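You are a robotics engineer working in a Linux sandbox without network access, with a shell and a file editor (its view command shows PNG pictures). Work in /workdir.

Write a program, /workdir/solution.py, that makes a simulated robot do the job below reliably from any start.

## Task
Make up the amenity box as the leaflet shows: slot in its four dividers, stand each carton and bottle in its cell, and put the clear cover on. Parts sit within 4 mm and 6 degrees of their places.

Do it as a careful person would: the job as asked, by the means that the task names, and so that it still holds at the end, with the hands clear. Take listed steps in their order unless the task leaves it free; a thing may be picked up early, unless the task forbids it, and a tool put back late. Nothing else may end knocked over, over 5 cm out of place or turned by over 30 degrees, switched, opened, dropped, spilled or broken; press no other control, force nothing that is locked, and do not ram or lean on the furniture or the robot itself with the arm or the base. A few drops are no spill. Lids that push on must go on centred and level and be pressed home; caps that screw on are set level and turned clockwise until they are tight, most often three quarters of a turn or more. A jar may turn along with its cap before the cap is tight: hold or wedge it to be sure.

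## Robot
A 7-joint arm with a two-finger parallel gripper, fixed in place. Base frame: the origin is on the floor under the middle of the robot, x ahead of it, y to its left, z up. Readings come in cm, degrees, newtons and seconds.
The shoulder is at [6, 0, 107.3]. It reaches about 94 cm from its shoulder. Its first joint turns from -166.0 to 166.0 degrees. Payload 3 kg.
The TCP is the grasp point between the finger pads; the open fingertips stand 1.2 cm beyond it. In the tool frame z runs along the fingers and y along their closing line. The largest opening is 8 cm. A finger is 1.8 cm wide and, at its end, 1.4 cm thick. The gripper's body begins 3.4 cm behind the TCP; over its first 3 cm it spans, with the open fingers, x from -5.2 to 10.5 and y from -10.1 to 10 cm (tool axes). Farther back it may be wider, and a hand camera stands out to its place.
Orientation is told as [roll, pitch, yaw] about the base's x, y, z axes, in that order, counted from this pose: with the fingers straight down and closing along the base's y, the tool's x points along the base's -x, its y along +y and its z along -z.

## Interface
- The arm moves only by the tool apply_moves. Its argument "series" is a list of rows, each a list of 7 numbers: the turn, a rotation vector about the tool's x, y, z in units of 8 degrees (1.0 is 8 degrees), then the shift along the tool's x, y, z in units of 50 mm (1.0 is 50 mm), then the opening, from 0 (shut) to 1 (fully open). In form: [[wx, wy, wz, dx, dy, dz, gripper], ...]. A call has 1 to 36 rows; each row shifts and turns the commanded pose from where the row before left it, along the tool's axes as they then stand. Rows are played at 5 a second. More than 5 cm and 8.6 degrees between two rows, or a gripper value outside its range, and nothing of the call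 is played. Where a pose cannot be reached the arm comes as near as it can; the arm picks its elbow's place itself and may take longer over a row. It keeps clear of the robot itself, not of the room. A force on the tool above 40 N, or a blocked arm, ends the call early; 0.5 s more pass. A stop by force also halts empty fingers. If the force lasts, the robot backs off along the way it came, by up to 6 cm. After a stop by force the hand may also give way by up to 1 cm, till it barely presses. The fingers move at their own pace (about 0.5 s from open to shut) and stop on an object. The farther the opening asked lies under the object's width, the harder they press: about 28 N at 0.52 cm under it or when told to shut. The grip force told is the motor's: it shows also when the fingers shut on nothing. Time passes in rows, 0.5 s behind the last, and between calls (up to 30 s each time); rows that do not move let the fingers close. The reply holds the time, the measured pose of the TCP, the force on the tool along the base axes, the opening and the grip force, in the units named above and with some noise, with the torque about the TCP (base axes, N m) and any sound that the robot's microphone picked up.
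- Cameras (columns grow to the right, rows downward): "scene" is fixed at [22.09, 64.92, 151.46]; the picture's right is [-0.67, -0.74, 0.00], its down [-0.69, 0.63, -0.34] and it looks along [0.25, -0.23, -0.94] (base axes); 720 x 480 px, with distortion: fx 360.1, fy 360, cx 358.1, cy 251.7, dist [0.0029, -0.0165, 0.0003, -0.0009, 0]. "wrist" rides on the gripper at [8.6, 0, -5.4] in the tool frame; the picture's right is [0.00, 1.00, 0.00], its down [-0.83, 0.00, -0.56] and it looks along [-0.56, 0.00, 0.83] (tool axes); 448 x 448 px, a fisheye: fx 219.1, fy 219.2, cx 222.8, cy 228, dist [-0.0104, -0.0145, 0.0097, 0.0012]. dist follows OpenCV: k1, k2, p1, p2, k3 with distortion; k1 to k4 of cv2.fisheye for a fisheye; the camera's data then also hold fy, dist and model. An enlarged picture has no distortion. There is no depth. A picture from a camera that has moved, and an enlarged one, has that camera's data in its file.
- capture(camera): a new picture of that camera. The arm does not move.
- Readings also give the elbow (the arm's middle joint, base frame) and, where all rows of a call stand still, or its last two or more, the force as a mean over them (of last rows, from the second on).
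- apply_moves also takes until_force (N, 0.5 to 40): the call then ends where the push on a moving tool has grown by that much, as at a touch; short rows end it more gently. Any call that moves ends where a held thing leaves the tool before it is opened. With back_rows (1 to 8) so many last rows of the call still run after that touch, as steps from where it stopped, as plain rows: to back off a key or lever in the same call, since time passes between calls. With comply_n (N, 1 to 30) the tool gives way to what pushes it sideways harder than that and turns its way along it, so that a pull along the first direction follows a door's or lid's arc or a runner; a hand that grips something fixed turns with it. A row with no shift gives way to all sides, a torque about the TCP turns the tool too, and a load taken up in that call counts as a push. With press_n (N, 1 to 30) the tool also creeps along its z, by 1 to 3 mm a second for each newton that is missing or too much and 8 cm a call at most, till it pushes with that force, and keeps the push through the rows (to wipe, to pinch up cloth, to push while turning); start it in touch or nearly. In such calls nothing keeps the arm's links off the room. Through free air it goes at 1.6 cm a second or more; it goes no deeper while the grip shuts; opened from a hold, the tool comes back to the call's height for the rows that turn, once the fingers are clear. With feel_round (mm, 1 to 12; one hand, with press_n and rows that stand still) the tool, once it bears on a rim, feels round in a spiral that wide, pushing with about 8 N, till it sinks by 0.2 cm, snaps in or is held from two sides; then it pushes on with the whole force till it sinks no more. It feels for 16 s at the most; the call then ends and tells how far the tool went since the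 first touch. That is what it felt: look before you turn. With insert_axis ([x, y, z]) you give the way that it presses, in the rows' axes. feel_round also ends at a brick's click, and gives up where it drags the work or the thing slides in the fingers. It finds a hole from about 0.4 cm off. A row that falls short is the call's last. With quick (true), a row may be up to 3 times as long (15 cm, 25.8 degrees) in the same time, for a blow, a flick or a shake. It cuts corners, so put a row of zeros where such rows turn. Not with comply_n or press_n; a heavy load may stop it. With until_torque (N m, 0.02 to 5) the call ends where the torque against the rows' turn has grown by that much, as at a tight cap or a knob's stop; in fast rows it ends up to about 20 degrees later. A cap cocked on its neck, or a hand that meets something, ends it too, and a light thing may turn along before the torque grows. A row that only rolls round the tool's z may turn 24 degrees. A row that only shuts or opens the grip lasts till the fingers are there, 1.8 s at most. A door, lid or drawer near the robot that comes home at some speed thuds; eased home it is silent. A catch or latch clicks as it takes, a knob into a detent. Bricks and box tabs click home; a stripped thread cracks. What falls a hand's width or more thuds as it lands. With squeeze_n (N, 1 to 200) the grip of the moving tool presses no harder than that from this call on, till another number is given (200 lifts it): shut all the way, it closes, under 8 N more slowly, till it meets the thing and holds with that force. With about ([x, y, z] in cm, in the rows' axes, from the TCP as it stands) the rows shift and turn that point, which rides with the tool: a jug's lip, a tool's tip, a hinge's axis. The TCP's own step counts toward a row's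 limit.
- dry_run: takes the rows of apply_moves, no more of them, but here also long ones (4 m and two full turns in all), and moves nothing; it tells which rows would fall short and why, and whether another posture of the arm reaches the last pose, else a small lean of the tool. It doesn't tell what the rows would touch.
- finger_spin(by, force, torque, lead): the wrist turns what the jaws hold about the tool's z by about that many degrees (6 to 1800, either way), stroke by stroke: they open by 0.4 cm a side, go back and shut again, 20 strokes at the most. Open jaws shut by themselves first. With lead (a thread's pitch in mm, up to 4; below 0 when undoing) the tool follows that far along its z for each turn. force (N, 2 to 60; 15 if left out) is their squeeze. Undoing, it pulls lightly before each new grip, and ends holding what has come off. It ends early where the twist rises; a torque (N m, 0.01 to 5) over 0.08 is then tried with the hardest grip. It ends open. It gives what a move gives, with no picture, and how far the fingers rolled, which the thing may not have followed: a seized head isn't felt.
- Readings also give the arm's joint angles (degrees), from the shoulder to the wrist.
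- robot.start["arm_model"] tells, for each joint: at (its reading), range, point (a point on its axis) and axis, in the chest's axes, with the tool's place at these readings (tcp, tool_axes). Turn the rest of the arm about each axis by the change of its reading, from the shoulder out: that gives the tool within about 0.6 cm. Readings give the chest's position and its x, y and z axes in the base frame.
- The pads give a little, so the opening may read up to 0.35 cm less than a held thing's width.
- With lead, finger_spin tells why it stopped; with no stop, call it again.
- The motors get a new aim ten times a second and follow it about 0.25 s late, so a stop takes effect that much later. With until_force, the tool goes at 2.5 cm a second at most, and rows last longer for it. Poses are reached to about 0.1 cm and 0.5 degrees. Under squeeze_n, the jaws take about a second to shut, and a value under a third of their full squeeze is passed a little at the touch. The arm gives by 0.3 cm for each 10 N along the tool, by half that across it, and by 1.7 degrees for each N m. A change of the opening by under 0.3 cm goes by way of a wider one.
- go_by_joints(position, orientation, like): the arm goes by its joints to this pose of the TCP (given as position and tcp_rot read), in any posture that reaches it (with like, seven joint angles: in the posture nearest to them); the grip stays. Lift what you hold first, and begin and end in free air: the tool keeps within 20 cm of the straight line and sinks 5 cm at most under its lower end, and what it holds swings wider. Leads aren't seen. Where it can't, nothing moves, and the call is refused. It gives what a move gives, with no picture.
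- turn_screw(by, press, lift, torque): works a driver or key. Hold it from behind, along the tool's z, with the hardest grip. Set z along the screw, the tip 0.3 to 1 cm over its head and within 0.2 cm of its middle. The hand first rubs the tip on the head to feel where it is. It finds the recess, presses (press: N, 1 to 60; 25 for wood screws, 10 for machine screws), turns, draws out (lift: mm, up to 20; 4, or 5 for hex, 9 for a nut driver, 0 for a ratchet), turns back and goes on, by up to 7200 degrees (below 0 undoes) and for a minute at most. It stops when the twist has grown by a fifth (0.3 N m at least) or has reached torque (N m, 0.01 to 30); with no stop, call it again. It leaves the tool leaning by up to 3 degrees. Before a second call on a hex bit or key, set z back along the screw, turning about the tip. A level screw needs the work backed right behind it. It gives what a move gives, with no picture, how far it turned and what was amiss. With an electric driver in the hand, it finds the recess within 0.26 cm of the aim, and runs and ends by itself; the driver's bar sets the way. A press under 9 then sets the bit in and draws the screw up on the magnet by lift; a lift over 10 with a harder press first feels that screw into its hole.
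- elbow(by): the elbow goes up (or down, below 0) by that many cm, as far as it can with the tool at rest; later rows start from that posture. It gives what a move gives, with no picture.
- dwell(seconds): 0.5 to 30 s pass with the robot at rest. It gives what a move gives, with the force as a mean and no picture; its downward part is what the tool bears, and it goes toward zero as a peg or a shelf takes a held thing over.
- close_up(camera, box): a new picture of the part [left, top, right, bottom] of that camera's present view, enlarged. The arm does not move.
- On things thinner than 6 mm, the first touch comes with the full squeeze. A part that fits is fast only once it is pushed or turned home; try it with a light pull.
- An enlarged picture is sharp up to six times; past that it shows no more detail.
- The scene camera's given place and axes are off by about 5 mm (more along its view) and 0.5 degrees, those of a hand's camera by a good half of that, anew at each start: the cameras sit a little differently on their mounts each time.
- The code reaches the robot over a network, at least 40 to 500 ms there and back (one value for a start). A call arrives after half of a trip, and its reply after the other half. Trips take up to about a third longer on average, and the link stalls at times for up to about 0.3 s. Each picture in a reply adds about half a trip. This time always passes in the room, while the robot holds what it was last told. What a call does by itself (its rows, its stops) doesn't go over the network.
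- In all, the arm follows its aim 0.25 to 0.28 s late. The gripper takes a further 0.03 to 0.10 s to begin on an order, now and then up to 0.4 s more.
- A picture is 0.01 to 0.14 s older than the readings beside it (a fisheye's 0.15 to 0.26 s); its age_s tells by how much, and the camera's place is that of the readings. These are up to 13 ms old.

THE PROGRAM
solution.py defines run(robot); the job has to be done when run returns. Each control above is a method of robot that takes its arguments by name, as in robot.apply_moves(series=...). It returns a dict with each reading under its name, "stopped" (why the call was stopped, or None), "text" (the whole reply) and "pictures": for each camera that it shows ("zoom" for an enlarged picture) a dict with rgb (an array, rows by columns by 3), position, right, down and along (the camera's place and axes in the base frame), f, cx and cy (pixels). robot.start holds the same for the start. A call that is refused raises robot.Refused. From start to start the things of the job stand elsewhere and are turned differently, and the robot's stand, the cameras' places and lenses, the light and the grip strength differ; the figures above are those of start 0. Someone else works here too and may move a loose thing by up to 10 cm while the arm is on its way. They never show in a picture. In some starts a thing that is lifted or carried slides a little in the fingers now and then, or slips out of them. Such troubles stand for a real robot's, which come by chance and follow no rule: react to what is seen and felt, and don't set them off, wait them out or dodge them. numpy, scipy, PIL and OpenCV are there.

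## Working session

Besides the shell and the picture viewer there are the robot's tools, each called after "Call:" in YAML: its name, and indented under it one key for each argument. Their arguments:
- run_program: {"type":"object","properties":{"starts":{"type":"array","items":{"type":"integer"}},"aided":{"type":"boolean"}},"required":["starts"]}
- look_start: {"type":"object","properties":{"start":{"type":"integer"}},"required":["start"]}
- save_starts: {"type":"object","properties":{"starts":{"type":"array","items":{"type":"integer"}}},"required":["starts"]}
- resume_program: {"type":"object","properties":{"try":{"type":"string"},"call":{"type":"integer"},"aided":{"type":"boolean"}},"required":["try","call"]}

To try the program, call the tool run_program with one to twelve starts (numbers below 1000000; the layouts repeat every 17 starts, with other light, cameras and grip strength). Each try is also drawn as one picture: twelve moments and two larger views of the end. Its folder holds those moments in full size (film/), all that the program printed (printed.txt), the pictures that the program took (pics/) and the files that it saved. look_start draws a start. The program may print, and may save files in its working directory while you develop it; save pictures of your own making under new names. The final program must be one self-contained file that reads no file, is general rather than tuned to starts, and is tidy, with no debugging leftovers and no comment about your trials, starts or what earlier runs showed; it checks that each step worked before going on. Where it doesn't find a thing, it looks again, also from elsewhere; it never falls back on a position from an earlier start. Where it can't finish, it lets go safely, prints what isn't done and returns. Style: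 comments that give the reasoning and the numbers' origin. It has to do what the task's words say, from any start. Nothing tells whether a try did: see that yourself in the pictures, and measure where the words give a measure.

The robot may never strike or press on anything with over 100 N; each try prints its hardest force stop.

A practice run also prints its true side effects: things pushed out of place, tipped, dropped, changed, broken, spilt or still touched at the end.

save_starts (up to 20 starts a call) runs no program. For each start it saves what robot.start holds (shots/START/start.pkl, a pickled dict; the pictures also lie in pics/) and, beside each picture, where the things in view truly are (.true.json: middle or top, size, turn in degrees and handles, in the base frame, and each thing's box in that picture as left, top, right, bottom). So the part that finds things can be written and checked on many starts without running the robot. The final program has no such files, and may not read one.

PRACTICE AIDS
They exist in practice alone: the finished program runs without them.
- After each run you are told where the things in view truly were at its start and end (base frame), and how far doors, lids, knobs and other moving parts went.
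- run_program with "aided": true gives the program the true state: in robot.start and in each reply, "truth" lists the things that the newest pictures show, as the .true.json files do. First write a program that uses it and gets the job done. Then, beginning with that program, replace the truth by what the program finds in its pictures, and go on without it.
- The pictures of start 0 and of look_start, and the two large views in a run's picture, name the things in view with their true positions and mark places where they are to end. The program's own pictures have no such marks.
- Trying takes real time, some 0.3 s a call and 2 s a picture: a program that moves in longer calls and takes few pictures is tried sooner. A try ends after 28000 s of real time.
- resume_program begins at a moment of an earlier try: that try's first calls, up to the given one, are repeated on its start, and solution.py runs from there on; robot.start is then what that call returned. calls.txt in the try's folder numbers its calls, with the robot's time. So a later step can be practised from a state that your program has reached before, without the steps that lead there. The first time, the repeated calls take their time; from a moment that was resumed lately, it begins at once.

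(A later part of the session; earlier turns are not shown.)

```bash
cd /workdir && cat src/37_fallen.py src/40_arm.py
```

```text
# ----------------------------------------------------------------------------------------------
# The search for a part that has fallen, and may lean on anything in any way.
# ----------------------------------------------------------------------------------------------


class Evidence:
    """What enlarged views say about colours at any point in space, beyond what the known things explain."""

    STEP = 2  # pixels to a cell

    def __init__(self, views, known):
        """known: (shape, pose, colours) triples; no colours for a thing that may show any."""
        self.views, self.maps, self.cache = views, [], {}
        for view in views:
            pixels = spread(*[np.arange(0, n, self.STEP) for n in view.size]).astype(float)
            ahead = apply(view.pose, np.c_[(pixels - view.centre) / view.focal, np.ones(len(pixels))])
            depth, explained = np.full(len(pixels), np.inf), np.ones(len(pixels))
            for shape, T, colours in [*known, (hand_shape(round(view.opening, 1)), view.hand, ())]:
                entry = shape.entry(apply(inverse(T), view.pose[:3, 3]), apply(inverse(T), ahead), 0.08, opaque=True)
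                nearer = entry < depth
                if nearer.any():
                    depth[nearer], explained[nearer] = entry[nearer], view.likeness(colours, pixels[nearer]) if colours else 1
            self.maps.append((pixels, depth, explained))

    def at(self, colours, points):
        """From -0.5 to 1, the mean over the views; one in which a point is hidden says nothing."""
        total = np.zeros(points.shape[:-1], np.float32)
        for i, (view, (pixels, depth, explained)) in enumerate(zip(self.views, self.maps)):
            cells = -(-view.size // self.STEP)
            if (colours, i) not in self.cache:
                like = view.likeness(colours, pixels)
                self.cache[colours, i] = ndimage.gaussian_filter((like * (1 - explained) - 0.5 * (1 - like)).reshape(cells), 1).ravel()
            seen = apply(inverse(view.pose), points)
            u, v = np.rint(view.pixels(seen) / self.STEP).astype(int).T
            cell = np.clip(u * cells[1] + v, 0, len(depth) - 1)
            shown = (u >= 0) & (u < cells[0]) & (v >= 0) & (v < cells[1]) & (seen[:, 2] < depth[cell] + 0.3)
            total += self.cache[colours, i][cell] * shown
        return total / len(self.views)

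    def candidates(self, thing, centre, radius):
        """Yields (score, pose), best first and each 0.5 cm or more from the others. Thousands of guesses start
        where the colours show and climb by ever smaller random steps; the worse ones drop out on the way."""
        shape, count = thing.shape, 4000
        corners = shape.corners - shape.middle

        def placed(places, axes, points):
            return (axes @ (points - shape.middle).T).transpose(0, 2, 1) + places[:, None]

        def rate(places, axes):
            places[:, 2] = np.maximum(places[:, 2], centre[2] - (axes[:, 2] @ corners.T).min(1))
            return np.mean([self.at(colours, placed(places, axes, points).reshape(-1, 3)).reshape(len(places), -1).mean(1)
                            for colours, points in thing.marks], 0)

        colours, points = thing.marks[-1]
        seeds = centre + rng.uniform([-radius, -radius, 0], [radius, radius, shape.size.max() / 2 + 6], (300000, 3))
        odds = np.maximum(self.at(colours, seeds), 0).astype(float) ** 4 + 1e-12
        seeds = seeds[rng.choice(len(seeds), count, p=odds / odds.sum())]
        rests = np.array([rest[:3, :3] for _, rest in thing.rests()])
        axes = (Rotation.from_rotvec(rng.normal(0, 0.4, (count, 3)) * rng.random((count, 1))).as_matrix()
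                @ Rotation.from_rotvec(rng.uniform(0, 2 * np.pi, (count, 1)) * Z).as_matrix() @ rests[rng.integers(len(rests), size=count)])
        places = seeds - axes @ (points.mean(0) - shape.middle)
        scores = rate(places, axes)
        for step, rounds, keep in ((1.6, 3, 1500), (1.0, 8, 500), (0.5, 20, 200), (0.25, 40, 100), (0.12, 40, 100)):
            for _ in range(rounds):
                moves = rng.normal(0, step, (len(places), 6)) * (rng.random((len(places), 6)) < 0.5)
                tried = places + moves[:, :3], axes @ Rotation.from_rotvec(moves[:, 3:] / shape.lever).as_matrix()
                rated = rate(*tried)
                better = rated > scores
                places[better], axes[better], scores[better] = tried[0][better], tried[1][better], rated[better]
            best = np.argsort(-scores)[:keep]
            places, axes, scores = places[best], axes[best], scores[best]
        taken = np.zeros((0, 8, 3))
        for score, place, turned, outline in zip(scores, places, axes, placed(places, axes, shape.corners)):
            if (np.linalg.norm(taken[:, None] - outline[:, None], axis=3).min(2).max(1) > 0.5).all():
                taken = np.r_[taken, outline[None]]
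                yield float(score), pose(place, turned) @ shift(*-shape.middle)
# ----------------------------------------------------------------------------------------------
# The arm: reach, clearance and moves.
# ----------------------------------------------------------------------------------------------

DOWN = np.diag([-1.0, 1.0, -1.0])  # the tool's axes at orientation [0, 0, 0]
# From the arm model: the wrist lies 20.7 behind the TCP and 8.8 off the tool's axis, and gets
# 71.9 from the shoulder; 0.9 of that is kept back, since a straight elbow steers badly.
WRIST_BACK, WRIST_ASIDE, MAX_STRETCH = 20.7, 8.8, 71.0
SPIN_RANGE = (-112.0, 202.0)  # the last joint's range less 7 degrees, as the hand's yaw against the arm's heading


class Trouble(Exception):
    """A step did not work out; the caller looks again and decides."""


def tool_pose(position, yaw, lean=(0, 0, 0)):
    """Fingers down and leaned by a rotation vector (degrees), then turned till the camera looks toward yaw."""
    return pose(position, turn(Z, yaw)[:3, :3] @ Rotation.from_rotvec(lean, degrees=True).as_matrix() @ DOWN)


def yaw_of(T):
    """The yaw that tool_pose takes to give T."""
    x, z = -T[..., :3, 0], -T[..., :3, 2]
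    return heading(x - x[..., 2:] / (1.0001 + z[..., 2:]) * z)


def lean_of(T):
    """The lean that tool_pose takes to give T."""
    return turn(Z, -yaw_of(T))[:3, :3] @ unit(np.cross(-Z, T[:3, 2])) * angle(-Z, T[:3, 2])


def solid_blocks(blocks, poses):
    """Middles, axes and half sizes of the blocks at each of the poses."""
    poses = np.reshape(poses, (-1, 4, 4))
    middles = np.einsum("kij,nj->kni", poses[:, :3, :3], blocks.mean(1)) + poses[:, None, :3, 3]
    halves = (blocks[:, 1] - blocks[:, 0]) / 2
    return middles.reshape(-1, 3), np.repeat(poses[:, :3, :3], len(blocks), 0), np.tile(halves, (len(poses), 1))


class Obstacles:
    def __init__(self, solids):
        """solids: (blocks, pose) pairs."""
        self.middles, self.axes, self.halves = map(np.concatenate, zip(*[solid_blocks(*s) for s in solids]))
        self.extents = np.einsum("nij,nj->ni", np.abs(self.axes), self.halves)

    def gaps(self, blocks, poses, enough=1.0):
        """The least gap to the blocks at each of the poses, below zero where they overlap; gaps over enough are not told
        apart. It is the widest separation along the 15 axes that can part two blocks, so it never overstates."""
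        middles, axes, halves = solid_blocks(blocks, poses)
        extents = np.einsum("nij,nj->ni", np.abs(axes), halves)
        i, j = np.nonzero((np.abs(middles[:, None] - self.middles) - extents[:, None] - self.extents).max(2) < enough)
        gaps = np.full(len(middles) // len(blocks), float(enough))
        if len(i):
            a, b = axes[i].transpose(0, 2, 1), self.axes[j].transpose(0, 2, 1)
            ways = np.concatenate([a, b, unit(np.cross(a[:, :, None], b[:, None]).reshape(-1, 9, 3) + 1e-7)], 1)
            apart = (np.abs(ways @ (middles[i] - self.middles[j])[..., None]) - np.abs(ways @ axes[i]) @ halves[i][..., None]
                     - np.abs(ways @ self.axes[j]) @ self.halves[j][..., None])
            np.minimum.at(gaps, i // len(blocks), apart.max((1, 2)))
        return gaps

    def clearance(self, blocks, poses, enough=1.0):
        return self.gaps(blocks, poses, enough).min()


class Arm:
    def __init__(self, robot):
        self.robot = robot
        self.shoulder = np.array(robot.start["chest position"]) + robot.start["arm_model"]["point"][0]
        self.grip = float(np.clip(robot.start["gripper_width"] / FULL_OPENING, 0, 1))
        self.bias = np.eye(4)
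        self.take(robot.start)

    def take(self, reply):
        self.reply = reply
        axes = Rotation.from_euler("xyz", reply["tcp_rot"], degrees=True).as_matrix() @ DOWN
        self.at = pose(reply["position"], axes) @ self.bias
        self.scatter = np.eye(4)
        self.opening = reply["gripper_width"]
        self.force = np.array(reply.get("mean force", reply["contact_force"]), float)
        return reply

    def correct(self, T):
        """The readings stray up to 1 mm from the pose that a picture tells, which is the one that the parts are seen from."""
        self.bias, self.at = self.bias @ inverse(self.at) @ T, T

    # Where the hand can be. These take whole arrays of points or poses too.

    def polar(self, point):
        """Distance and heading from the shoulder's axis."""
        v = point[..., :2] - self.shoulder[:2]
        return np.linalg.norm(v, axis=-1), heading(v)

    def around(self, radius, bearing, z):
        return np.r_[self.shoulder[:2] + radius * turn(Z, bearing)[:2, 0], z]

    def stretch(self, T):
        """How far the wrist has to be from the shoulder, at the least."""
        x, y, z = np.einsum("...ij,...i->j...", T[..., :3, :3], self.shoulder - T[..., :3, 3])
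        return np.hypot(np.hypot(x, y) - WRIST_ASIDE, z + WRIST_BACK)

    def spin(self, T):
        middle = np.mean(SPIN_RANGE)
        return middle + wrap(yaw_of(T) - self.polar(T[..., :3, 3])[1] - middle)

    def reaches(self, T):
        stretch, spin = self.stretch(T), self.spin(T)
        return (stretch > 25) & (stretch < MAX_STRETCH) & (spin > SPIN_RANGE[0]) & (spin < SPIN_RANGE[1])

    def swing(self, A, B):
        """Poses from A to B, with the hand spinning the way that its last joint allows. The line is straight,
        which keeps a load over the dresser, unless it is long enough to cut in toward the robot."""
        ends = np.array([[*T[:3, 3], *self.polar(T[:3, 3]), self.spin(T), *lean_of(T)] for T in (A, B)])
        change = ends[1] - ends[0]
        n = int(max(gap(A, B)[0] / 3.5, abs(change[4] + change[5]) / 7.5, np.linalg.norm(change[6:]) / 5)) + 1
        return [tool_pose((x, y, z) if abs(change[4]) < 75 else self.around(r, bearing, z), bearing + spin, lean)
                for x, y, z, r, bearing, spin, *lean in ends[0] + np.linspace(0, 1, n + 1)[1:, None] * change]

    # Moves.

    def rows(self, path, step, sweep=8.0):
        """Rows from the measured pose through the poses of path, by at most step cm and sweep degrees,
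        each with the pose that it leads to."""
        rows, last = [], self.at @ self.scatter
        for goal in path:
            distance, degrees = gap(last, goal)
            n = max(1, int(np.ceil(max(distance / step, degrees / sweep))))
            stops = [between(last, goal, i / n) for i in range(n + 1)]
            for A, B in zip(stops, stops[1:]):
                v = untwist(inverse(A) @ B)
                rows.append(([*(np.degrees(v[3:]) / 8).tolist(), *(v[:3] / 5).tolist(), self.grip], B))
            last = goal
        return rows

    def still(self, n):
        return [[0.0] * 6 + [self.grip]] * n

    def play(self, rows, **options):
        return self.take(self.robot.apply_moves(series=rows, **options))

    def follow(self, path, step=4.0, rest=0, **options):
        """Moves through the poses and rests for that many rows. False if a stop ended it; a row that
        merely falls short is no stop, so the arrival is checked too."""
        while len(path):
            rows = self.rows(path, step)
            now, later = rows[:32], rows[32:]
            if self.play([row for row, _ in now] + self.still(0 if later else rest), **options)["stopped"]:
                return False
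            distance, degrees = gap(self.at, now[-1][1])
            if distance > 0.8 or degrees > 3:
                raise Trouble(f"the arm ended {distance:.1f} cm and {degrees:.0f} degrees from its aim")
            # Friction scatters each landing by about 0.5 mm; making up for all of that would double the next one's.
            limits = np.repeat([0.06, np.radians(0.2)], 3)
            self.scatter = twist(np.clip(0.6 * untwist(inverse(self.at) @ now[-1][1]), -limits, limits))
            path = [T for _, T in later]
        return True

    def set_opening(self, width, **options):
        self.grip = float(np.clip(width / FULL_OPENING, 0, 1))
        self.play(self.still(1), **options)
```

```bash
cd /workdir && cat src/50_bench.py
```

```text
# ----------------------------------------------------------------------------------------------
# What is known of the dresser and the things on it, how it is found out, and the way between them.
# ----------------------------------------------------------------------------------------------

DRESSER_HEIGHT = 80.0  # a first guess for the search; calibrate() measures it
# From here the whole depth of the dresser shows above the fingers, which pass over the 29 cm leaflet.
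SURVEY_RADIUS, SURVEY_HEIGHT = 62.0, 36.0
CARRY_HEIGHT = 8.0  # 1 cm over the tallest part but the cover's knob, wherever it may have been moved to


def raised(T, by):
    return shift(z=by) @ T


def footing(T):
    """The level frame at T's origin, in which a thing on the ground slides and turns."""
    along = T[:3, 0] if abs(T[2, 0]) < 0.7 else T[:3, 1]
    return pose(T[:3, 3]) @ turn(Z, heading(along))


class Eye:
    """The wrist camera."""

    def __init__(self, robot, arm):
        self.robot, self.arm, self.mount = robot, arm, Mount()
        self.lens = View(robot.start["pictures"]["wrist"], self.mount)
        self.seat = inverse(arm.at) @ self.lens.told

    def view(self, picture):
        view = View(picture, self.mount, opening=self.arm.opening)
        view.hand = view.told @ inverse(self.seat)
        self.arm.correct(view.hand)
        return view

    def wide(self):
        return self.view(self.robot.capture(camera="wrist")["pictures"]["wrist"])

    def close(self, points):
        """An enlarged picture round the points, as far as they lie inside the lens's disc."""
        pixels = self.lens.pixels(apply(inverse(self.arm.at @ self.seat @ self.mount.fix), points))
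        low, high = np.clip([pixels.min(0) - 10, pixels.max(0) + 10], 30, self.lens.size - 30)
        grow = np.maximum(0, 50 - (high - low)) / 2
        box = [float(v) for v in (*(low - grow), *(high + grow))]
        return self.view(self.robot.close_up(camera="wrist", box=box)["pictures"]["zoom"])


class Bench:
    def __init__(self, robot):
        self.robot, self.arm = robot, Arm(robot)
        self.eye = Eye(robot, self.arm)
        self.leaflet, self.box, self.rack = fixtures()
        self.parts = parts()
        self.ground = DRESSER_HEIGHT
        self.top = None  # the dresser's top: its middle with y toward the wall, and its half length and depth
        self.load = None  # the part in the hand, and its pose in the tool's frame

    # What stands where.

    def standing(self, but=()):
        skip = [*but, *(self.load or ())[:1]]
        return [t for t in (self.leaflet, self.box, self.rack, *self.parts)
                if not (t.lost or t in skip or t.holder and t.holder.lost)]

    def screens(self, *but):
        """What may hide a thing from the camera."""
        load = [(self.load[0].shape, self.arm.at @ self.load[1])] if self.load and self.load[0] not in but else []
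        return [(t.shape, t.pose) for t in self.standing(but)] + load

    def solids(self, *but):
        return [(LEAFLET_BULK if t is self.leaflet else t.shape.hulls, t.pose) for t in self.standing(but)]

    def obstacles(self, *but):
        """The things, the dresser and the wall."""
        solids = self.solids(*but)
        if self.top is None:
            return Obstacles(solids + [(block(400, 400, (-9, 0))[None], shift(z=self.ground))])
        T, (length, depth) = self.top
        return Obstacles(solids + [(np.array([block(2 * length + 2, 2 * depth + 2, (-80, 0)),
                                              block(400, (depth, depth + 20), (-80, 150))]), T)])

    def on_dresser(self, shape, T, margin):
        top, half = self.top
        return (np.abs(apply(inverse(top) @ T, shape.corners)[..., :2]) < np.subtract(half, margin)).all((-2, -1))

    def contents(self, thing, T):
        """The parts that stand in the thing, and their poses if it is at T."""
        return [(p, T @ inverse(thing.pose) @ p.pose) for p in self.parts if p.holder is thing]

    def move(self, thing, T):
        """Notes the thing's new pose; the parts that stand in it go along."""
        for part, moved in self.contents(thing, T):
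            part.pose = moved
        thing.pose, thing.lost = T, False

    # The way.

    def route(self, goal):
        """Up, across and down to the goal: as low as is clear, and drawn in toward the robot where the leaflet is near."""
        arm, obstacles = self.arm, self.obstacles()
        bodies = [(hand_blocks(max(arm.opening, arm.grip * FULL_OPENING)), np.eye(4))]
        if self.load:
            bodies.append((self.load[0].shape.hulls, self.load[1]))
        corners = np.concatenate([apply(T, spread(*b.T)) for blocks, T in bodies for b in blocks])
        hang = max(-(corners @ T[2, :3]).min() for T in (arm.at, goal))
        lowest = self.ground + CARRY_HEIGHT + hang
        for rise, pull in sorted(itertools.product((0, 2.5, 6, 12, 22), (0, 4, 9, 16)), key=sum):
            ends = [raised(T, max(0, lowest + rise - T[2, 3])) for T in (arm.at, goal)]
            inner = [shift(*(-pull * unit((T[:3, 3] - arm.shoulder)[:2]))) @ T for T in ends]
            across = arm.swing(*inner)
            if pull:
                across = arm.swing(ends[0], inner[0]) + across + arm.swing(inner[1], ends[1])
            if (all(map(arm.reaches, across[:-1]))
                    and all(obstacles.clearance(blocks, np.array(across) @ T) > 0.8 for blocks, T in bodies)):
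                # Each corner comes twice: the arm lags, and would cut it without that pause.
                return [ends[0], ends[0], *across, ends[1], goal]
        raise Trouble("there is no clear way for the hand")

    def clear_of_things(self, T):
        """A pose for a look, drawn in toward the robot as far as it takes to stay clear of the leaflet."""
        obstacles, inward = self.obstacles(), -unit((T[:3, 3] - self.arm.shoulder)[:2])
        options = [shift(*(pull * inward)) @ T for pull in range(0, 25, 3)]
        return next((P for P in options if self.arm.reaches(P) and obstacles.clearance(hand_blocks(FULL_OPENING), P, 2) > 1.2), options[-1])

    def go(self, goal):
        if not self.arm.follow(self.route(goal), rest=2):
            raise Trouble(f"the move was stopped: {self.arm.reply['stopped']}")

    # Finding things.

    def judge(self, thing, views, T, slide=1.2):
        """Fits the thing, sliding and swivelling on its ground from T. Returns how well edges and colours agree, and its pose."""
        screens = self.screens(thing) + [(p.shape, moved) for p, moved in self.contents(thing, T)]
        T, share = fit(views, thing.shape, T, (slide, slide, 0, 0, 0, thing.swivel(T, slide)), screens, footing(T))
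        return share * thing.looks(views, T, screens), T

    def find(self, thing, plan, views):
        """The best (agreement, pose) among the plan's candidates that stand clear of the other things."""
        obstacles = self.obstacles(thing)

        def ways(T):
            # Colours may not tell a thing's ends apart, and the cover has the wall's: only its knob's place is sure.
            middle = pose(apply(T, thing.shape.middle))
            turned = [middle @ turn(Z, yaw) @ inverse(middle) @ T for yaw in range(0, thing.period or 1, 5 if thing.shape is COVER else 180)]
            clear = [W for W in turned if (self.top is None or self.on_dresser(thing.shape, W, (-20, -5)))
                     and obstacles.clearance(thing.shape.hulls, W) > -0.8]
            return sorted(clear, key=lambda W: -thing.looks(views, W))[:12]

        guesses = filter(None, (ways(T) for _, T in itertools.islice(plan.candidates(thing), 200)))
        found = [self.judge(thing, views, T) for guess in itertools.islice(guesses, 4) for T in guess]
        return max(found, key=lambda f: f[0], default=(0.0, None))

    def first_bearing(self):
        """Where the box or a long carton shows best in the first pictures."""
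        views = [View(self.robot.start["pictures"]["scene"], Mount()), self.eye.wide()]
        plan = Plan(views, [*self.arm.shoulder[:2], self.ground], 90)
        marked = [self.box] + [p for p in self.parts if p.shape is DENTAL]
        found = [c for thing in marked for c in itertools.islice(plan.candidates(thing), 1)]
        return self.arm.polar((max(found, key=lambda c: c[0])[1] if found else self.arm.at)[:3, 3])[1]

    def overview(self, bearing):
        """A wide and an enlarged picture from high up."""
        self.go(tool_pose(self.arm.around(SURVEY_RADIUS, bearing, self.ground + SURVEY_HEIGHT), bearing))
        field = [self.arm.around(r, bearing + d, self.ground) for r in (54, 95) for d in (-17, 17)]
        return self.eye.wide(), self.eye.close(field)

    def find_box(self):
        """Looks where the first pictures point, then farther and farther round. Returns the pictures."""
        first = self.first_bearing()
        for bearing in first + np.array([0, 30, -30, 65, -65, 100, -100, 140, -140]):
            if abs(bearing) < 150:
                wide, close = self.overview(bearing)
                self.eye.mount.balance([close])
                agreement, T = self.find(self.box, Plan([wide], self.arm.around(72, bearing, self.ground), 45), [close, wide])
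                if agreement > 0.3:
                    self.move(self.box, T)
                    return
        raise Trouble("the box is nowhere to be seen")

    def outline_dresser(self, plan):
        """The smallest rectangle round the wood-coloured ground; the wall stands along its far side."""
        strips = plan.layer(("wood",), 0) > 0.55  # where things crowd, only narrow strips join its parts
        wood = ndimage.binary_opening(strips, iterations=3)
        labels, _ = ndimage.label(ndimage.binary_dilation(strips, iterations=12))
        patch = wood & (labels == np.argmax(np.bincount(labels[wood])))
        middle, sides, yaw = cv2.minAreaRect(plan.points[patch][:, :2].astype(np.float32))
        T = shift(*middle, self.ground) @ turn(Z, yaw + 90 * (sides[0] < sides[1]))
        if apply(inverse(T), self.arm.shoulder)[1] > 0:
            T = T @ turn(Z, 180)
        self.top = T, (max(sides) / 2, min(sides) / 2)

    def calibrate(self):
        """Measures how the camera sits on the hand, and the box's pose with the dresser's height. Spinning the
        hand tells the camera's sideways error from the box's, and leaning it does the same for the height."""
        arm, T, views = self.arm, self.box.pose, []
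        radius, bearing = arm.polar(T[:3, 3])
        for spin, back, height, pitch in ((-85, 4, 16, 0), (0, 8, 13, -25), (0, 3, 16, 0), (85, 4, 16, 0), (180, 6, 16, 20)):
            self.go(self.clear_of_things(tool_pose(arm.around(radius - back, bearing, self.ground + height), bearing + spin, pitch * Y)))
            views.append(self.eye.close(apply(T, BOX.corners)))
        # Only the ribs and the partition tell the box's front from its back.
        ways = [[fit([v], BOX, T @ turn(Z, yaw), (1.3, 1.3, 0.8, 0, 0, 3)) for v in views] for yaw in (0, 180)]
        fits = max(ways, key=lambda way: sum(share for _, share in way))
        if np.mean([share for _, share in fits]) < 0.5:
            raise Trouble("the box does not show clearly")
        T = fits[0][0]

        def misses(x):
            seen = [inverse(v.pose @ twist(x[4:])) @ T @ twist([*x[:3], 0, 0, x[3]]) for v in views]
            return np.concatenate([(apply(S, BOX.corners) - apply(inverse(v.pose) @ F, BOX.corners)).ravel()
                                   for S, v, (F, _) in zip(seen, views, fits)] + [x[4:7] * 0.1, x[7:] * 10])

        x = least_squares(misses, np.zeros(10), loss="soft_l1", f_scale=0.1).x
        T, self.eye.mount.fix = T @ twist([*x[:3], 0, 0, x[3]]), self.eye.mount.fix @ twist(x[4:])
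        for reach, blurs in ((0.4, (0.1, 0.05)), (0.2, (0.04, 0.02)), (0.2, (0.02,))):
            x, _ = adjust([Track(v, BOX, T, reach) for v in views],
                          lambda x: [inverse(v.pose @ twist(x[6:])) @ T @ twist(x[:6]) for v in views],
                          [1, 1, 1, 0, 0, 0.05, 0.5, 0.5, 0.5, 0.01, 0.01, 0.01], blurs)
            T, self.eye.mount.fix = T @ twist(x[:6]), self.eye.mount.fix @ twist(x[6:])
        self.box.pose, self.ground = T, T[2, 3]

    def survey(self):
        """Finds everything. The parts lie within 40 degrees of the box, and each shows from two or three of the stops."""
        self.find_box()
        bearing = self.arm.polar(self.box.pose[:3, 3])[1]
        wides, closes = zip(*[self.overview(bearing + d) for d in (36, 18, 0, -18, -36)])
        self.eye.mount.balance(closes)
        plan = Plan(wides, self.box.pose[:3, 3], 55)
        self.outline_dresser(plan)
        if not (self.spot(self.leaflet, plan, closes) and self.spot(self.box, plan, closes)):
            raise Trouble("the leaflet or the box does not show")
        self.calibrate()
        plan = Plan(wides, self.box.pose[:3, 3], 55)  # again, with the camera's true place and the dresser's height
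        self.outline_dresser(plan)
        for thing in (self.leaflet, self.rack, *self.parts[:3:-1]):
            self.spot(thing, plan, closes)

    def spot(self, thing, plan, views):
        """Notes where the thing is, if it shows well enough."""
        agreement, T = self.find(thing, plan, views)
        note(f"spot {thing.name[:7]} {agreement:.2f}", T is not None and (T[:3, 3], T[2, :3].round(2))) if thing.pose is not None or agreement < 0.35 else 0  #D
        if agreement < 0.29:  # a thing that is there scores 0.4 or more, unless it is half hidden
            return False
        if thing.place is None and thing.pose is not None:  # the box and the rack look much the same from either end
            T = min(T, T @ turn(Z, 180), key=lambda way: gap(way, thing.pose)[1])
        self.move(thing, T)
        if thing.shape is FULL_RACK:  # from here on the dividers are things of their own
            thing.shape = RACK
            for divider, place in zip(self.parts, IN_RACK):
                divider.pose, divider.holder, divider.lost = T @ place, thing, False
        return True

    def evidence(self, part, views):
        top, (length, depth) = self.top
        known = [(t.shape, t.pose, () if t.shape in (LEAFLET, COVER) else t.colours) for t in self.standing([part])]
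        return Evidence(views, [(Shape([block(2 * length, 2 * depth, (-5, 0))], pitch=50), top, ("wood",)), *known])

    def locate(self, part, views, centre, radius):
        """Notes where a part is that may lie in any way within radius of the centre, if it shows well enough."""
        shape, screens = part.shape, self.screens(part)

        def refined(T, sway):
            turns = np.degrees(sway / shape.lever) * [1, 1, bool(part.period)]
            T, share = fit(views, shape, T, (*[0.7 * sway] * 3, *turns), screens, T @ shift(*shape.core))
            return share * np.sqrt(part.looks(views, T, screens)), T

        guesses = itertools.islice(self.evidence(part, views).candidates(part, centre, radius), 12)
        agreement, T = max((refined(T, 0.55) for _, T in guesses), key=lambda found: found[0])
        note(f"locate {part.name[:7]} {agreement:.2f}", T[:3, 3] - self.ground * Z, (T[2, :3] * 10).round())  #D
        if agreement < 0.33:  # a part that is there scores 0.45 or more
            return False
        T = max((refined(way, 0.4)[1] for way in part.lookalikes(T)), key=lambda way: support(views, shape, way, screens))
        if not part.period:  # of a round part's many closing lines, one should be level
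            T = T @ turn(Z, heading(T[2]))
        part.holder = None  # and the fit may leave it up to 2 mm deep in what it lies on
        self.move(part, raised(T, np.clip(-self.obstacles(part).clearance(shape.hulls, T), 0, 0.2)))
        for place in part.alike(self.box.pose @ part.place):
            if np.abs(apply(place, shape.corners) - apply(T, shape.corners)).max() < 0.4:  # it fell right into its place
                part.pose, part.holder = place, self.box
        note("   ->", apply(part.pose, shape.middle) - self.ground * Z, part.pose[2, :3] * 10)  #D
        return True

    def look_for(self, thing, T, radius):
        """Looks for the thing within radius of T, from four sides and some 30 degrees off the vertical, and notes
        where it is. False if it does not show."""
        centre, corners = np.r_[apply(T, thing.shape.middle)[:2], self.ground], apply(T, thing.shape.corners)
        field = centre + circle(radius + thing.shape.size.max() / 3, 0)
        height = 22 if thing.lost else max(22, corners[:, 2].max() - self.ground + 9)
        bearing, views = self.arm.polar(centre)[1], []
        for spin in sorted((-80, 0, 80, 170), reverse=bool(self.arm.spin(self.arm.at) > 45)):
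            self.go(self.clear_of_things(tool_pose(centre - 7 * turn(Z, bearing + spin)[:3, 0] + height * Z, bearing + spin)))
            views.append(self.eye.close(field if thing.lost else np.r_[field, corners]))
        if thing in self.parts:
            return self.locate(thing, views, centre, radius + 6)
        return self.spot(thing, Plan(views, centre, radius + 6), views)

    def search(self, thing):
        """Looks for a thing that is not where it was: 12 cm round there, then over the whole dresser."""
        if thing.pose is not None and self.look_for(thing, thing.pose, 12):
            return
        centre = self.box.pose[:3, 3]
        wides, closes = zip(*[self.overview(self.arm.polar(centre)[1] + d) for d in (-45, -27, -9, 9, 27, 45)])
        if thing in self.parts:
            guesses = [T for score, T in self.evidence(thing, closes).candidates(thing, centre, 65) if score > 0.03]
            for _ in range(3):
                if guesses and self.look_for(thing, guesses[0], 8):
                    return
                guesses = [T for T in guesses if gap(T, guesses[0])[0] > 10]
        elif self.spot(thing, Plan(wides, centre, 65), closes):
            return
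        raise Trouble(f"the {thing.name} is nowhere to be seen")
```

```bash
cd /workdir && cat src/60_plan.py
```

```text
# ----------------------------------------------------------------------------------------------
# Choosing a grasp that suits both where a part is and where it is to go.
# ----------------------------------------------------------------------------------------------

LET_GO = 0.8  # how much the jaws open to let go
# A finger is too thick for the gap beside a carton, so a carton is let go once it is well inside its cell,
# and slides the rest of the way: this far at the most.
MAX_SLIDE = 1.8
MAX_BERTH = 81.0  # from the shoulder: as far as the fingers reach pointing straight down
HAND_CORNERS = np.concatenate([spread(*b.T) for b in hand_blocks(0)])

# tool: the tool's pose in the part's frame. span, width: the most and the least that the part may measure between
# the pads, which differ if they meet it askew. thin: the fingertips have to feel for what the part lies on.
Grasp = collections.namedtuple("Grasp", "tool span width thin cost")
# A place to put a part: in the box, in the rack, or (with no holder) on the dresser.
Berth = collections.namedtuple("Berth", "cost pose holder")
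Move = collections.namedtuple("Move", "part grasp opening berth")


@contextlib.contextmanager
def supposing(things, **state):
    """Changes what is known of the things while a plan is tried out."""
    before = [dict(vars(t)) for t in things]
    for thing in things:
        vars(thing).update(state)
    try:
        yield
    finally:
        for thing, was in zip(things, before):
            vars(thing).update(was)


def withdrawn(T, by):
    """The tool's pose T moved up along its pads."""
    return pose(by * unit(Z - T[:3, 1] * T[2, 1])) @ T


def holds(shape):
    """Where a shape can be held: a frame with z toward the hand and y the jaws' closing line, the shape's
    width there, how far the fingers have room below the frame, and a cost."""
    if shape.cylinders:
        for yaw in range(0, 360, 15):
            yield turn(Z, yaw) @ shift(z=shape.high[2]), 2 * shape.cylinders[-1][0], 1.7, 0  # by the cap or knob
        if shape is BOTTLE:  # from the side, with the pads over its axis
            (body, _, _), (cap, _, _) = shape.cylinders
            for yaw, (radius, z), side in itertools.product(range(0, 360, 15), ((body, 2.7), (cap, 5.5)), (0, 180)):
                yield turn(Z, yaw) @ shift(0.6, 0, z) @ turn(Y, 90) @ turn(Z, side), 2 * radius, 0.6 + body, abs(z - 3) / 3
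        return
    low, high = shape.blocks[0]
    for up, across in itertools.product((X, Y, Z, -X, -Y, -Z), repeat=2):
        axes = np.c_[np.cross(across, up), across, up]
        length, width, height = (high - low) @ np.abs(axes)
        if not across @ up and width < FULL_OPENING - 1.5:
            end = max(length / 2 - 1.2, 0)
            for offset in {s * min(step, end) for step in np.arange(0, 10, 1.5) for s in (1, -1)}:
                unseen = length / 2 + offset > 10.8  # its end would lie past the camera's view
                cost = np.hypot(offset, max(0, height - 5) / 2) / 3 + width / 2 + 2 * unseen
                yield pose(shape.core, axes) @ shift(offset, 0, height / 2), width, height, cost


def only_pads_touch(shape, grasp):
    """Not the hand's body, nor a finger a rib or the bottle's shoulder, even if the hand lands 2.5 mm off."""
    return Obstacles([(shape.hulls, np.eye(4))]).clearance(hand_blocks(grasp.span + 0.4) + block(0.5, 0, 0.5), grasp.tool, 0.1) > 0


@functools.lru_cache(maxsize=None)
def square_grasps(shape):
    """The pads lie flat on the part, and the hand may pitch in the plane between them. The fingertips reach
    1.5 cm down the part, the height of the pads, or 1.1 where the hand has to stay higher."""
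    stances = [(1.5, 0), (1.1, 0)] + [(1.5 + p / 300, s * p) for p in (10, 20, 30, 37, 45, 53, 60) for s in (1, -1)]
    grasps = []
    for (top, width, height, cost), (depth, pitch) in itertools.product(holds(shape), stances):
        dip = TIP * np.cos(np.radians(pitch)) + 0.9 * abs(np.sin(np.radians(pitch)))  # of the fingers' lowest corner
        tool = top @ tool_pose(max(TIP - depth, dip + 0.12 - height) * Z, 0, pitch * Y)
        grasps.append(Grasp(tool, width, width, height < 1, cost + (depth < 1.5)))
    return [grasp for grasp in grasps if only_pads_touch(shape, grasp)]


def random_tools(part, count):
    """Poses of the tool in the part's frame: from above, leaning by up to 40 degrees each way, the pads inside it."""
    low, high = part.shape.blocks[0]
    yaws = heading(footing(part.pose)[:3, 0]) + 90 * rng.integers(4, size=count) + rng.uniform(-45, 45, count) * rng.integers(2, size=count)
    leans = rng.uniform(-40, 40, (count, 3)) * (rng.random((count, 3)) < [0.6, 0.6, 0])
    turns = Rotation.from_rotvec(yaws[:, None] * Z, degrees=True) * Rotation.from_rotvec(leans, degrees=True)
    axes = part.pose[:3, :3].T @ turns.as_matrix() @ DOWN
    return pose(rng.uniform(low, high, (count, 3)) - rng.random((count, 1)) * axes[:, :, 2], axes)


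def rough_grasps(shape, tools):
    """For a block that is too far off or too hemmed in to be taken squarely: those of the tool's poses in which
    the pads would meet opposite faces of it. The jaws then either turn it square or hold it askew."""
    half, every = np.diff(shape.blocks[0], axis=0)[0] / 2, np.arange(len(tools))
    axes, places = tools[:, :3, :3], tools[:, :3, 3] - shape.core
    # Lines from pad to pad, kept 2 mm inside their outline; the first and last to meet the block give the contacts.
    starts = places[:, None] + spread(np.linspace(-0.7, 0.7, 6), [0], np.linspace(-0.5, TIP - 0.2, 7)) @ axes.transpose(0, 2, 1)
    way = axes[:, :, 1] + 1e-9
    t0, t1 = ((limit - starts) / way[:, None] for limit in (-half, half))
    enter, leave = np.minimum(t0, t1).max(2), np.maximum(t0, t1).min(2)
    hit = enter < leave
    first, last = np.where(hit, enter, 99).argmin(1), np.where(hit, leave, -99).argmax(1)
    enter, leave = enter[every, first], leave[every, last]
    chords = starts[every, last] - starts[every, first] + (leave - enter)[:, None] * way
    askew = np.degrees(np.arccos(np.minimum(1, (np.abs(way) * (np.abs(chords) > 1.7 * half)).max(1))))
    places += (enter + leave)[:, None] / 2 * way
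    costs = askew / 5 + 3 * (1 - hit.mean(1)) + np.linalg.norm(places, axis=1) / 3
    return [Grasp(pose(places[i] + shape.core, axes[i]), leave[i] - enter[i] + 0.2, 2 * half.min(), half.min() < 0.5, costs[i])
            for i in np.flatnonzero((hit.sum(1) > 3) & (askew < 60) & (leave - enter < FULL_OPENING - 1.5))]


class Planner(Bench):
    spoilt = ()  # poses of the hand at which something went wrong

    def strain(self, hands, slide=0.0):
        """For each pose of the hand, a cost for leaning and for nearing the arm's limits there or over it. It is
        infinite beyond those, more than slide deep in the dresser, and where the wrist would come down to the
        dresser: with a lean over 72 degrees, or the fingers pointing more outward than down."""
        arm, places, down = self.arm, hands[..., :3, 3], -hands[..., 2, 2]
        outward = (hands[..., :2, 2] * unit(places[..., :2] - arm.shoulder[:2])).sum(-1)
        lowest = places[..., 2] + (hands[..., 2, :3] @ HAND_CORNERS.T).min(-1)
        lean = np.degrees(np.arccos(np.clip(down, -1, 1)))
        # The lean's cost grows faster than the lean, so that a regrasp's right angle is shared between its two ends.
        cost = (lean / 30 + (lean / 36) ** 2 + ((arm.spin(hands) - np.mean(SPIN_RANGE)) / 140) ** 4
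                + np.maximum(0, arm.stretch(hands) - MAX_STRETCH + 2) / 2)
        for T in self.spoilt:  # within about 1 cm and 6 degrees
            cost = cost + 4 * (np.abs(hands - T) < [0.1, 0.1, 0.1, 1.0]).all((-2, -1))
        allowed = (lean < 72) & (outward < down + 0.02) & (lowest + slide > self.ground)
        return np.where(allowed & arm.reaches(hands) & arm.reaches(raised(hands, 8)), cost, np.inf)

    def room(self, obstacles, T, opening):
        """The hand's clearance on the way down to T; the last 2 mm are left to the sense of touch."""
        return obstacles.clearance(hand_blocks(opening), [withdrawn(T, z) for z in (0.2, 1.5, 4, 7)])

    def slide_for(self, obstacles, T, width, most):
        """How far over T the hand has to let go so as to touch nothing; infinite if that is more than most."""
        for slide in np.arange(0, most + 0.01, 0.15):
            if obstacles.clearance(hand_blocks(width + LET_GO), raised(T, slide), 0.2) > 0.1:
                return slide if self.room(obstacles, raised(T, slide), width + LET_GO) > 0.1 else np.inf
        return np.inf

    def takes(self, part, options, least=0.2, count=500):
        """Up to count (cost, grasp, opening) with which the hand gets round the part where it is, with the least
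        clearance given, cheapest first."""
        obstacles, takes = self.obstacles(part), []
        hands = part.pose @ np.reshape([grasp.tool for grasp in options], (-1, 4, 4))
        costs = self.strain(hands) + [grasp.cost for grasp in options]
        for i in np.argsort(costs)[:np.isfinite(costs).sum()]:
            if (obstacles.clearance(hand_blocks(options[i].span + 0.7), withdrawn(hands[i], 0.2), 0.2) < least
                    or options[i].span > options[i].width and not only_pads_touch(part.shape, options[i])):
                continue
            for tightness, play in enumerate((1.8, 1.2, 0.7)):
                opening = min(options[i].span + play, FULL_OPENING)
                room = self.room(obstacles, hands[i], opening)
                if room > least:
                    takes.append((costs[i] + tightness + 2 * max(0, 0.9 - room), options[i], opening))
                    break
            if len(takes) == count:
                break
        return sorted(takes, key=lambda take: take[0])

    def rough_takes(self, part):
        """As takes, by rough grasps. They are drawn at random, and then again round the best so far."""
        takes = []
        for _ in range(3):
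            if takes:
                noise = rng.normal(0, [0.5, 0, 0.25, 0.05, 0.08, 0.08], (2000, 6))
                tools = np.array([grasp.tool for _, grasp, _ in takes])[rng.integers(min(len(takes), 30), size=len(noise))]
                tools = tools @ pose(noise[:, :3], Rotation.from_rotvec(noise[:, 3:]).as_matrix())
            else:
                tools = random_tools(part, 300000)
            grasps = rough_grasps(part.shape, tools[np.isfinite(self.strain(part.pose @ tools))][:10000])
            takes = sorted(takes + self.takes(part, grasps, 0.1, 60), key=lambda take: take[0])
        return takes

    def choose(self, part, takes, berths):
        """The cheapest Move, or None. The costs only add up, so a pair is dropped as soon as it cannot win."""
        obstacles, best, least = self.obstacles(part), None, np.inf
        poses, prices = np.array([berth.pose for berth in berths]), np.array([berth.cost for berth in berths])
        for taking, grasp, opening in takes if berths else ():
            hands, most = poses @ grasp.tool, 0.3 if grasp.span == grasp.width else 1.0
            costs = taking + prices + self.strain(hands, most)
            for i in np.argsort(costs)[:40]:
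                if costs[i] >= least:
                    break
                cost = costs[i] + 1.5 * self.slide_for(obstacles, hands[i], grasp.span, MAX_SLIDE if berths[i].holder is self.box else most)
                if cost < least:
                    best, least = Move(part, grasp, opening, berths[i]), cost
        return best

    def places(self, part):
        """The part's place in the box, each way round that looks the same."""
        return [Berth(0, T, self.box) for T in part.alike(self.box.pose @ part.place)]

    def berths(self, part, rests, reserved=()):
        """Where the part can wait as in one of the (regrasps, pose) rests: a divider on its edge or end in the
        rack's clips, anything else on the dresser, well within the arm's reach and with room round it.
        reserved: more solids to stay clear of."""
        top, (length, depth) = self.top
        grid = top @ pose(spread(np.arange(-length, length, 2), np.arange(-depth, depth, 1.5), [0]))
        grid = grid[self.arm.polar(grid[:, :3, 3])[0] < MAX_BERTH]
        berths = []
        for rank, rest in rests:
            corners = apply(rest, part.shape.corners)
            clipped = bool(np.ptp(corners[:, 1]) < 1)
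            if clipped:
                spots = self.rack.pose @ (IN_RACK[:2] if np.ptp(corners[:, 0]) > FULL_OPENING else CLIPS)
            else:
                spots = np.concatenate([grid @ turn(Z, yaw) for yaw in range(0, 180, 15)])
                spots = spots[self.on_dresser(part.shape, spots @ rest, 2)]
            bulks = [(b if len(b) < 3 else np.array([[b.min((0, 1)), b.max((0, 1))]]), T) for b, T in self.solids(part, *[self.rack] * clipped)]
            obstacles = Obstacles([*bulks, *reserved])
            room = 8 + obstacles.gaps(np.array([[corners.min(0) - 8, corners.max(0) + 8]]), spots, 2)
            # The fingers want 2.5 cm of room, and a leaning hand all it can get.
            costs = (3 + np.linalg.norm(spots[:, :3, 3] - part.pose[:3, 3], axis=1) / 10 + 3 * np.maximum(0, 2.5 - room)
                     + rank * (9 - room / 3) + np.maximum(0, self.arm.polar(spots[:, :3, 3])[0] - 75) / 2)
            drawn = np.argsort(costs + rng.exponential(6, len(costs)))  # mostly cheap ones, but from all over
            berths += [Berth(costs[i], spots[i] @ way, self.rack if clipped else None)
                       for i in drawn[room[drawn] > 1.1][:400] for way in (rest, turn(Z, 180) @ rest)]
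        return [berth for berth in berths if not (berth.holder and self.rack.lost)]

    def plan(self, part, stops=3, reserved=(), takes=None):
        """The first Move on a way into the box by as few stops as will do, and that many at the most; or None.
        With solids to get out of the way of, it is a move to a stop."""
        takes = takes or self.takes(part, square_grasps(part.shape))
        if not reserved and (move := self.choose(part, takes, self.places(part))):
            return move
        for later in range(stops if takes else 0):
            berths = self.berths(part, [rest for rest in part.rests() if rest[0] <= later], reserved)
            for _ in range(4):
                if not (move := self.choose(part, takes, berths)):
                    break
                with supposing([part], pose=move.berth.pose, holder=None):
                    if self.plan(part, later):
                        return move
                berths = [b for b in berths if not np.less(gap(b.pose, move.berth.pose), (6, 50)).all()]
        return None

    def plan_fishing(self, part):
        """A Move that lifts the part out by a rough grasp and lays it, just as it is, where there is room."""
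        if part.shape.cylinders:
            return None
        return self.choose(part, self.rough_takes(part), self.berths(part, [(part.pose[2, 2] < 0.9, part.grounded(part.pose))]))

    def plan_clearing(self, part, planner):
        """A Move that takes another loose part out of the way of the one that the planner would make without them."""
        near = Obstacles([(part.shape.hulls, part.pose)]).clearance
        loose = [p for p in self.standing([part]) if p in self.parts and p.holder is not self.box and near(p.shape.hulls, p.pose, 12) < 12]
        with supposing(loose, lost=True):
            move = planner(part)
        if move:
            hands = [(hand_blocks(move.opening), withdrawn(T @ move.grasp.tool, z)) for T in (part.pose, move.berth.pose) for z in (0, 3)]
            room = Obstacles(hands).clearance
            for other in sorted(loose, key=lambda p: room(p.shape.hulls, p.pose)):
                if room(other.shape.hulls, other.pose) < 0.5:
                    # The only other slot that takes the grooved divider is its own.
                    if move := self.plan(other, 0) if other.shape is GROOVED else self.plan(other, 2, hands):
                        return move
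        return None

    def next_move(self, part):
        for planner in (self.plan, self.plan_fishing):
            if move := planner(part) or self.plan_clearing(part, planner):
                return move
        part.lost = True
        raise Trouble(f"there is no way to take hold of the {part.name}")

    def roomier_box(self):
        """The least shift and turn of the box that lets the hand pass the leaflet at each place still to be filled;
        None if it passes already, or if nothing near is free. The box stays within 4 cm and 15 degrees."""
        leaflet = Obstacles([(LEAFLET_BULK, self.leaflet.pose)])
        others = Obstacles(self.solids(self.box, *[p for p in self.parts if p.holder is self.box]))
        hands = [[p.place @ tool_pose((0, 0, p.shape.high[2] - 0.3), yaw) for yaw in (0, 180)]
                 for p in self.parts if not p.packed and p.shape in (PLAIN, GROOVED, DENTAL)]
        moves = spread(np.arange(-3, 3.1, 0.5), np.arange(-4, 4.1, 0.5), np.arange(-15, 16, 5))
        costs = np.hypot(moves[:, 0], moves[:, 1]) + np.abs(moves[:, 2]) / 8
        for room in (0.8, 0.3):
            for x, y, yaw in moves[np.argsort(costs)]:
                T = self.box.pose @ shift(x, y) @ turn(Z, yaw)
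                if all(max(leaflet.clearance(hand_blocks(3), T @ H) for H in pair) > 0.3 + room / 2 * any((x, y, yaw)) for pair in hands):
                    if not any((x, y, yaw)):
                        return None
                    if np.hypot(x, y) <= 4 and self.on_dresser(BOX, T, 1) and others.clearance(BOX.hulls[:1], T) > room:
                        return T
        return None

    def plan_dragging(self):
        """If the box needs more room: where to, and the tool's pose on one of its long walls with the jaws' opening."""
        goal = self.roomier_box()
        if goal is None:
            return None
        obstacles = self.obstacles(self.box, *[p for p in self.parts if p.holder is self.box])
        inside = Obstacles([(p.shape.hulls, p.pose) for p in self.parts if p.holder is self.box] + [(BOX.hulls[:2], self.box.pose)])
        tools = [tool_pose((x, side * (INNER_Y + WALL / 2), RIM - 0.3), yaw)
                 for x in (0, -1.5, 1, -6.5, 4.8) for side in (-1, 1) for yaw in (0, 180)]  # clear of the ribs
        for opening in (WALL + 1.4, WALL + 0.7):
            for tool in sorted(tools, key=lambda tool: self.strain(self.box.pose @ tool) + abs(tool[0, 3]) / 3):
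                if (all(self.strain(T @ tool) < np.inf and self.room(obstacles, T @ tool, opening) > 0.3 for T in (self.box.pose, goal))
                        and self.room(inside, self.box.pose @ tool, opening) > 0.2):
                    return goal, tool, opening
        return None
```

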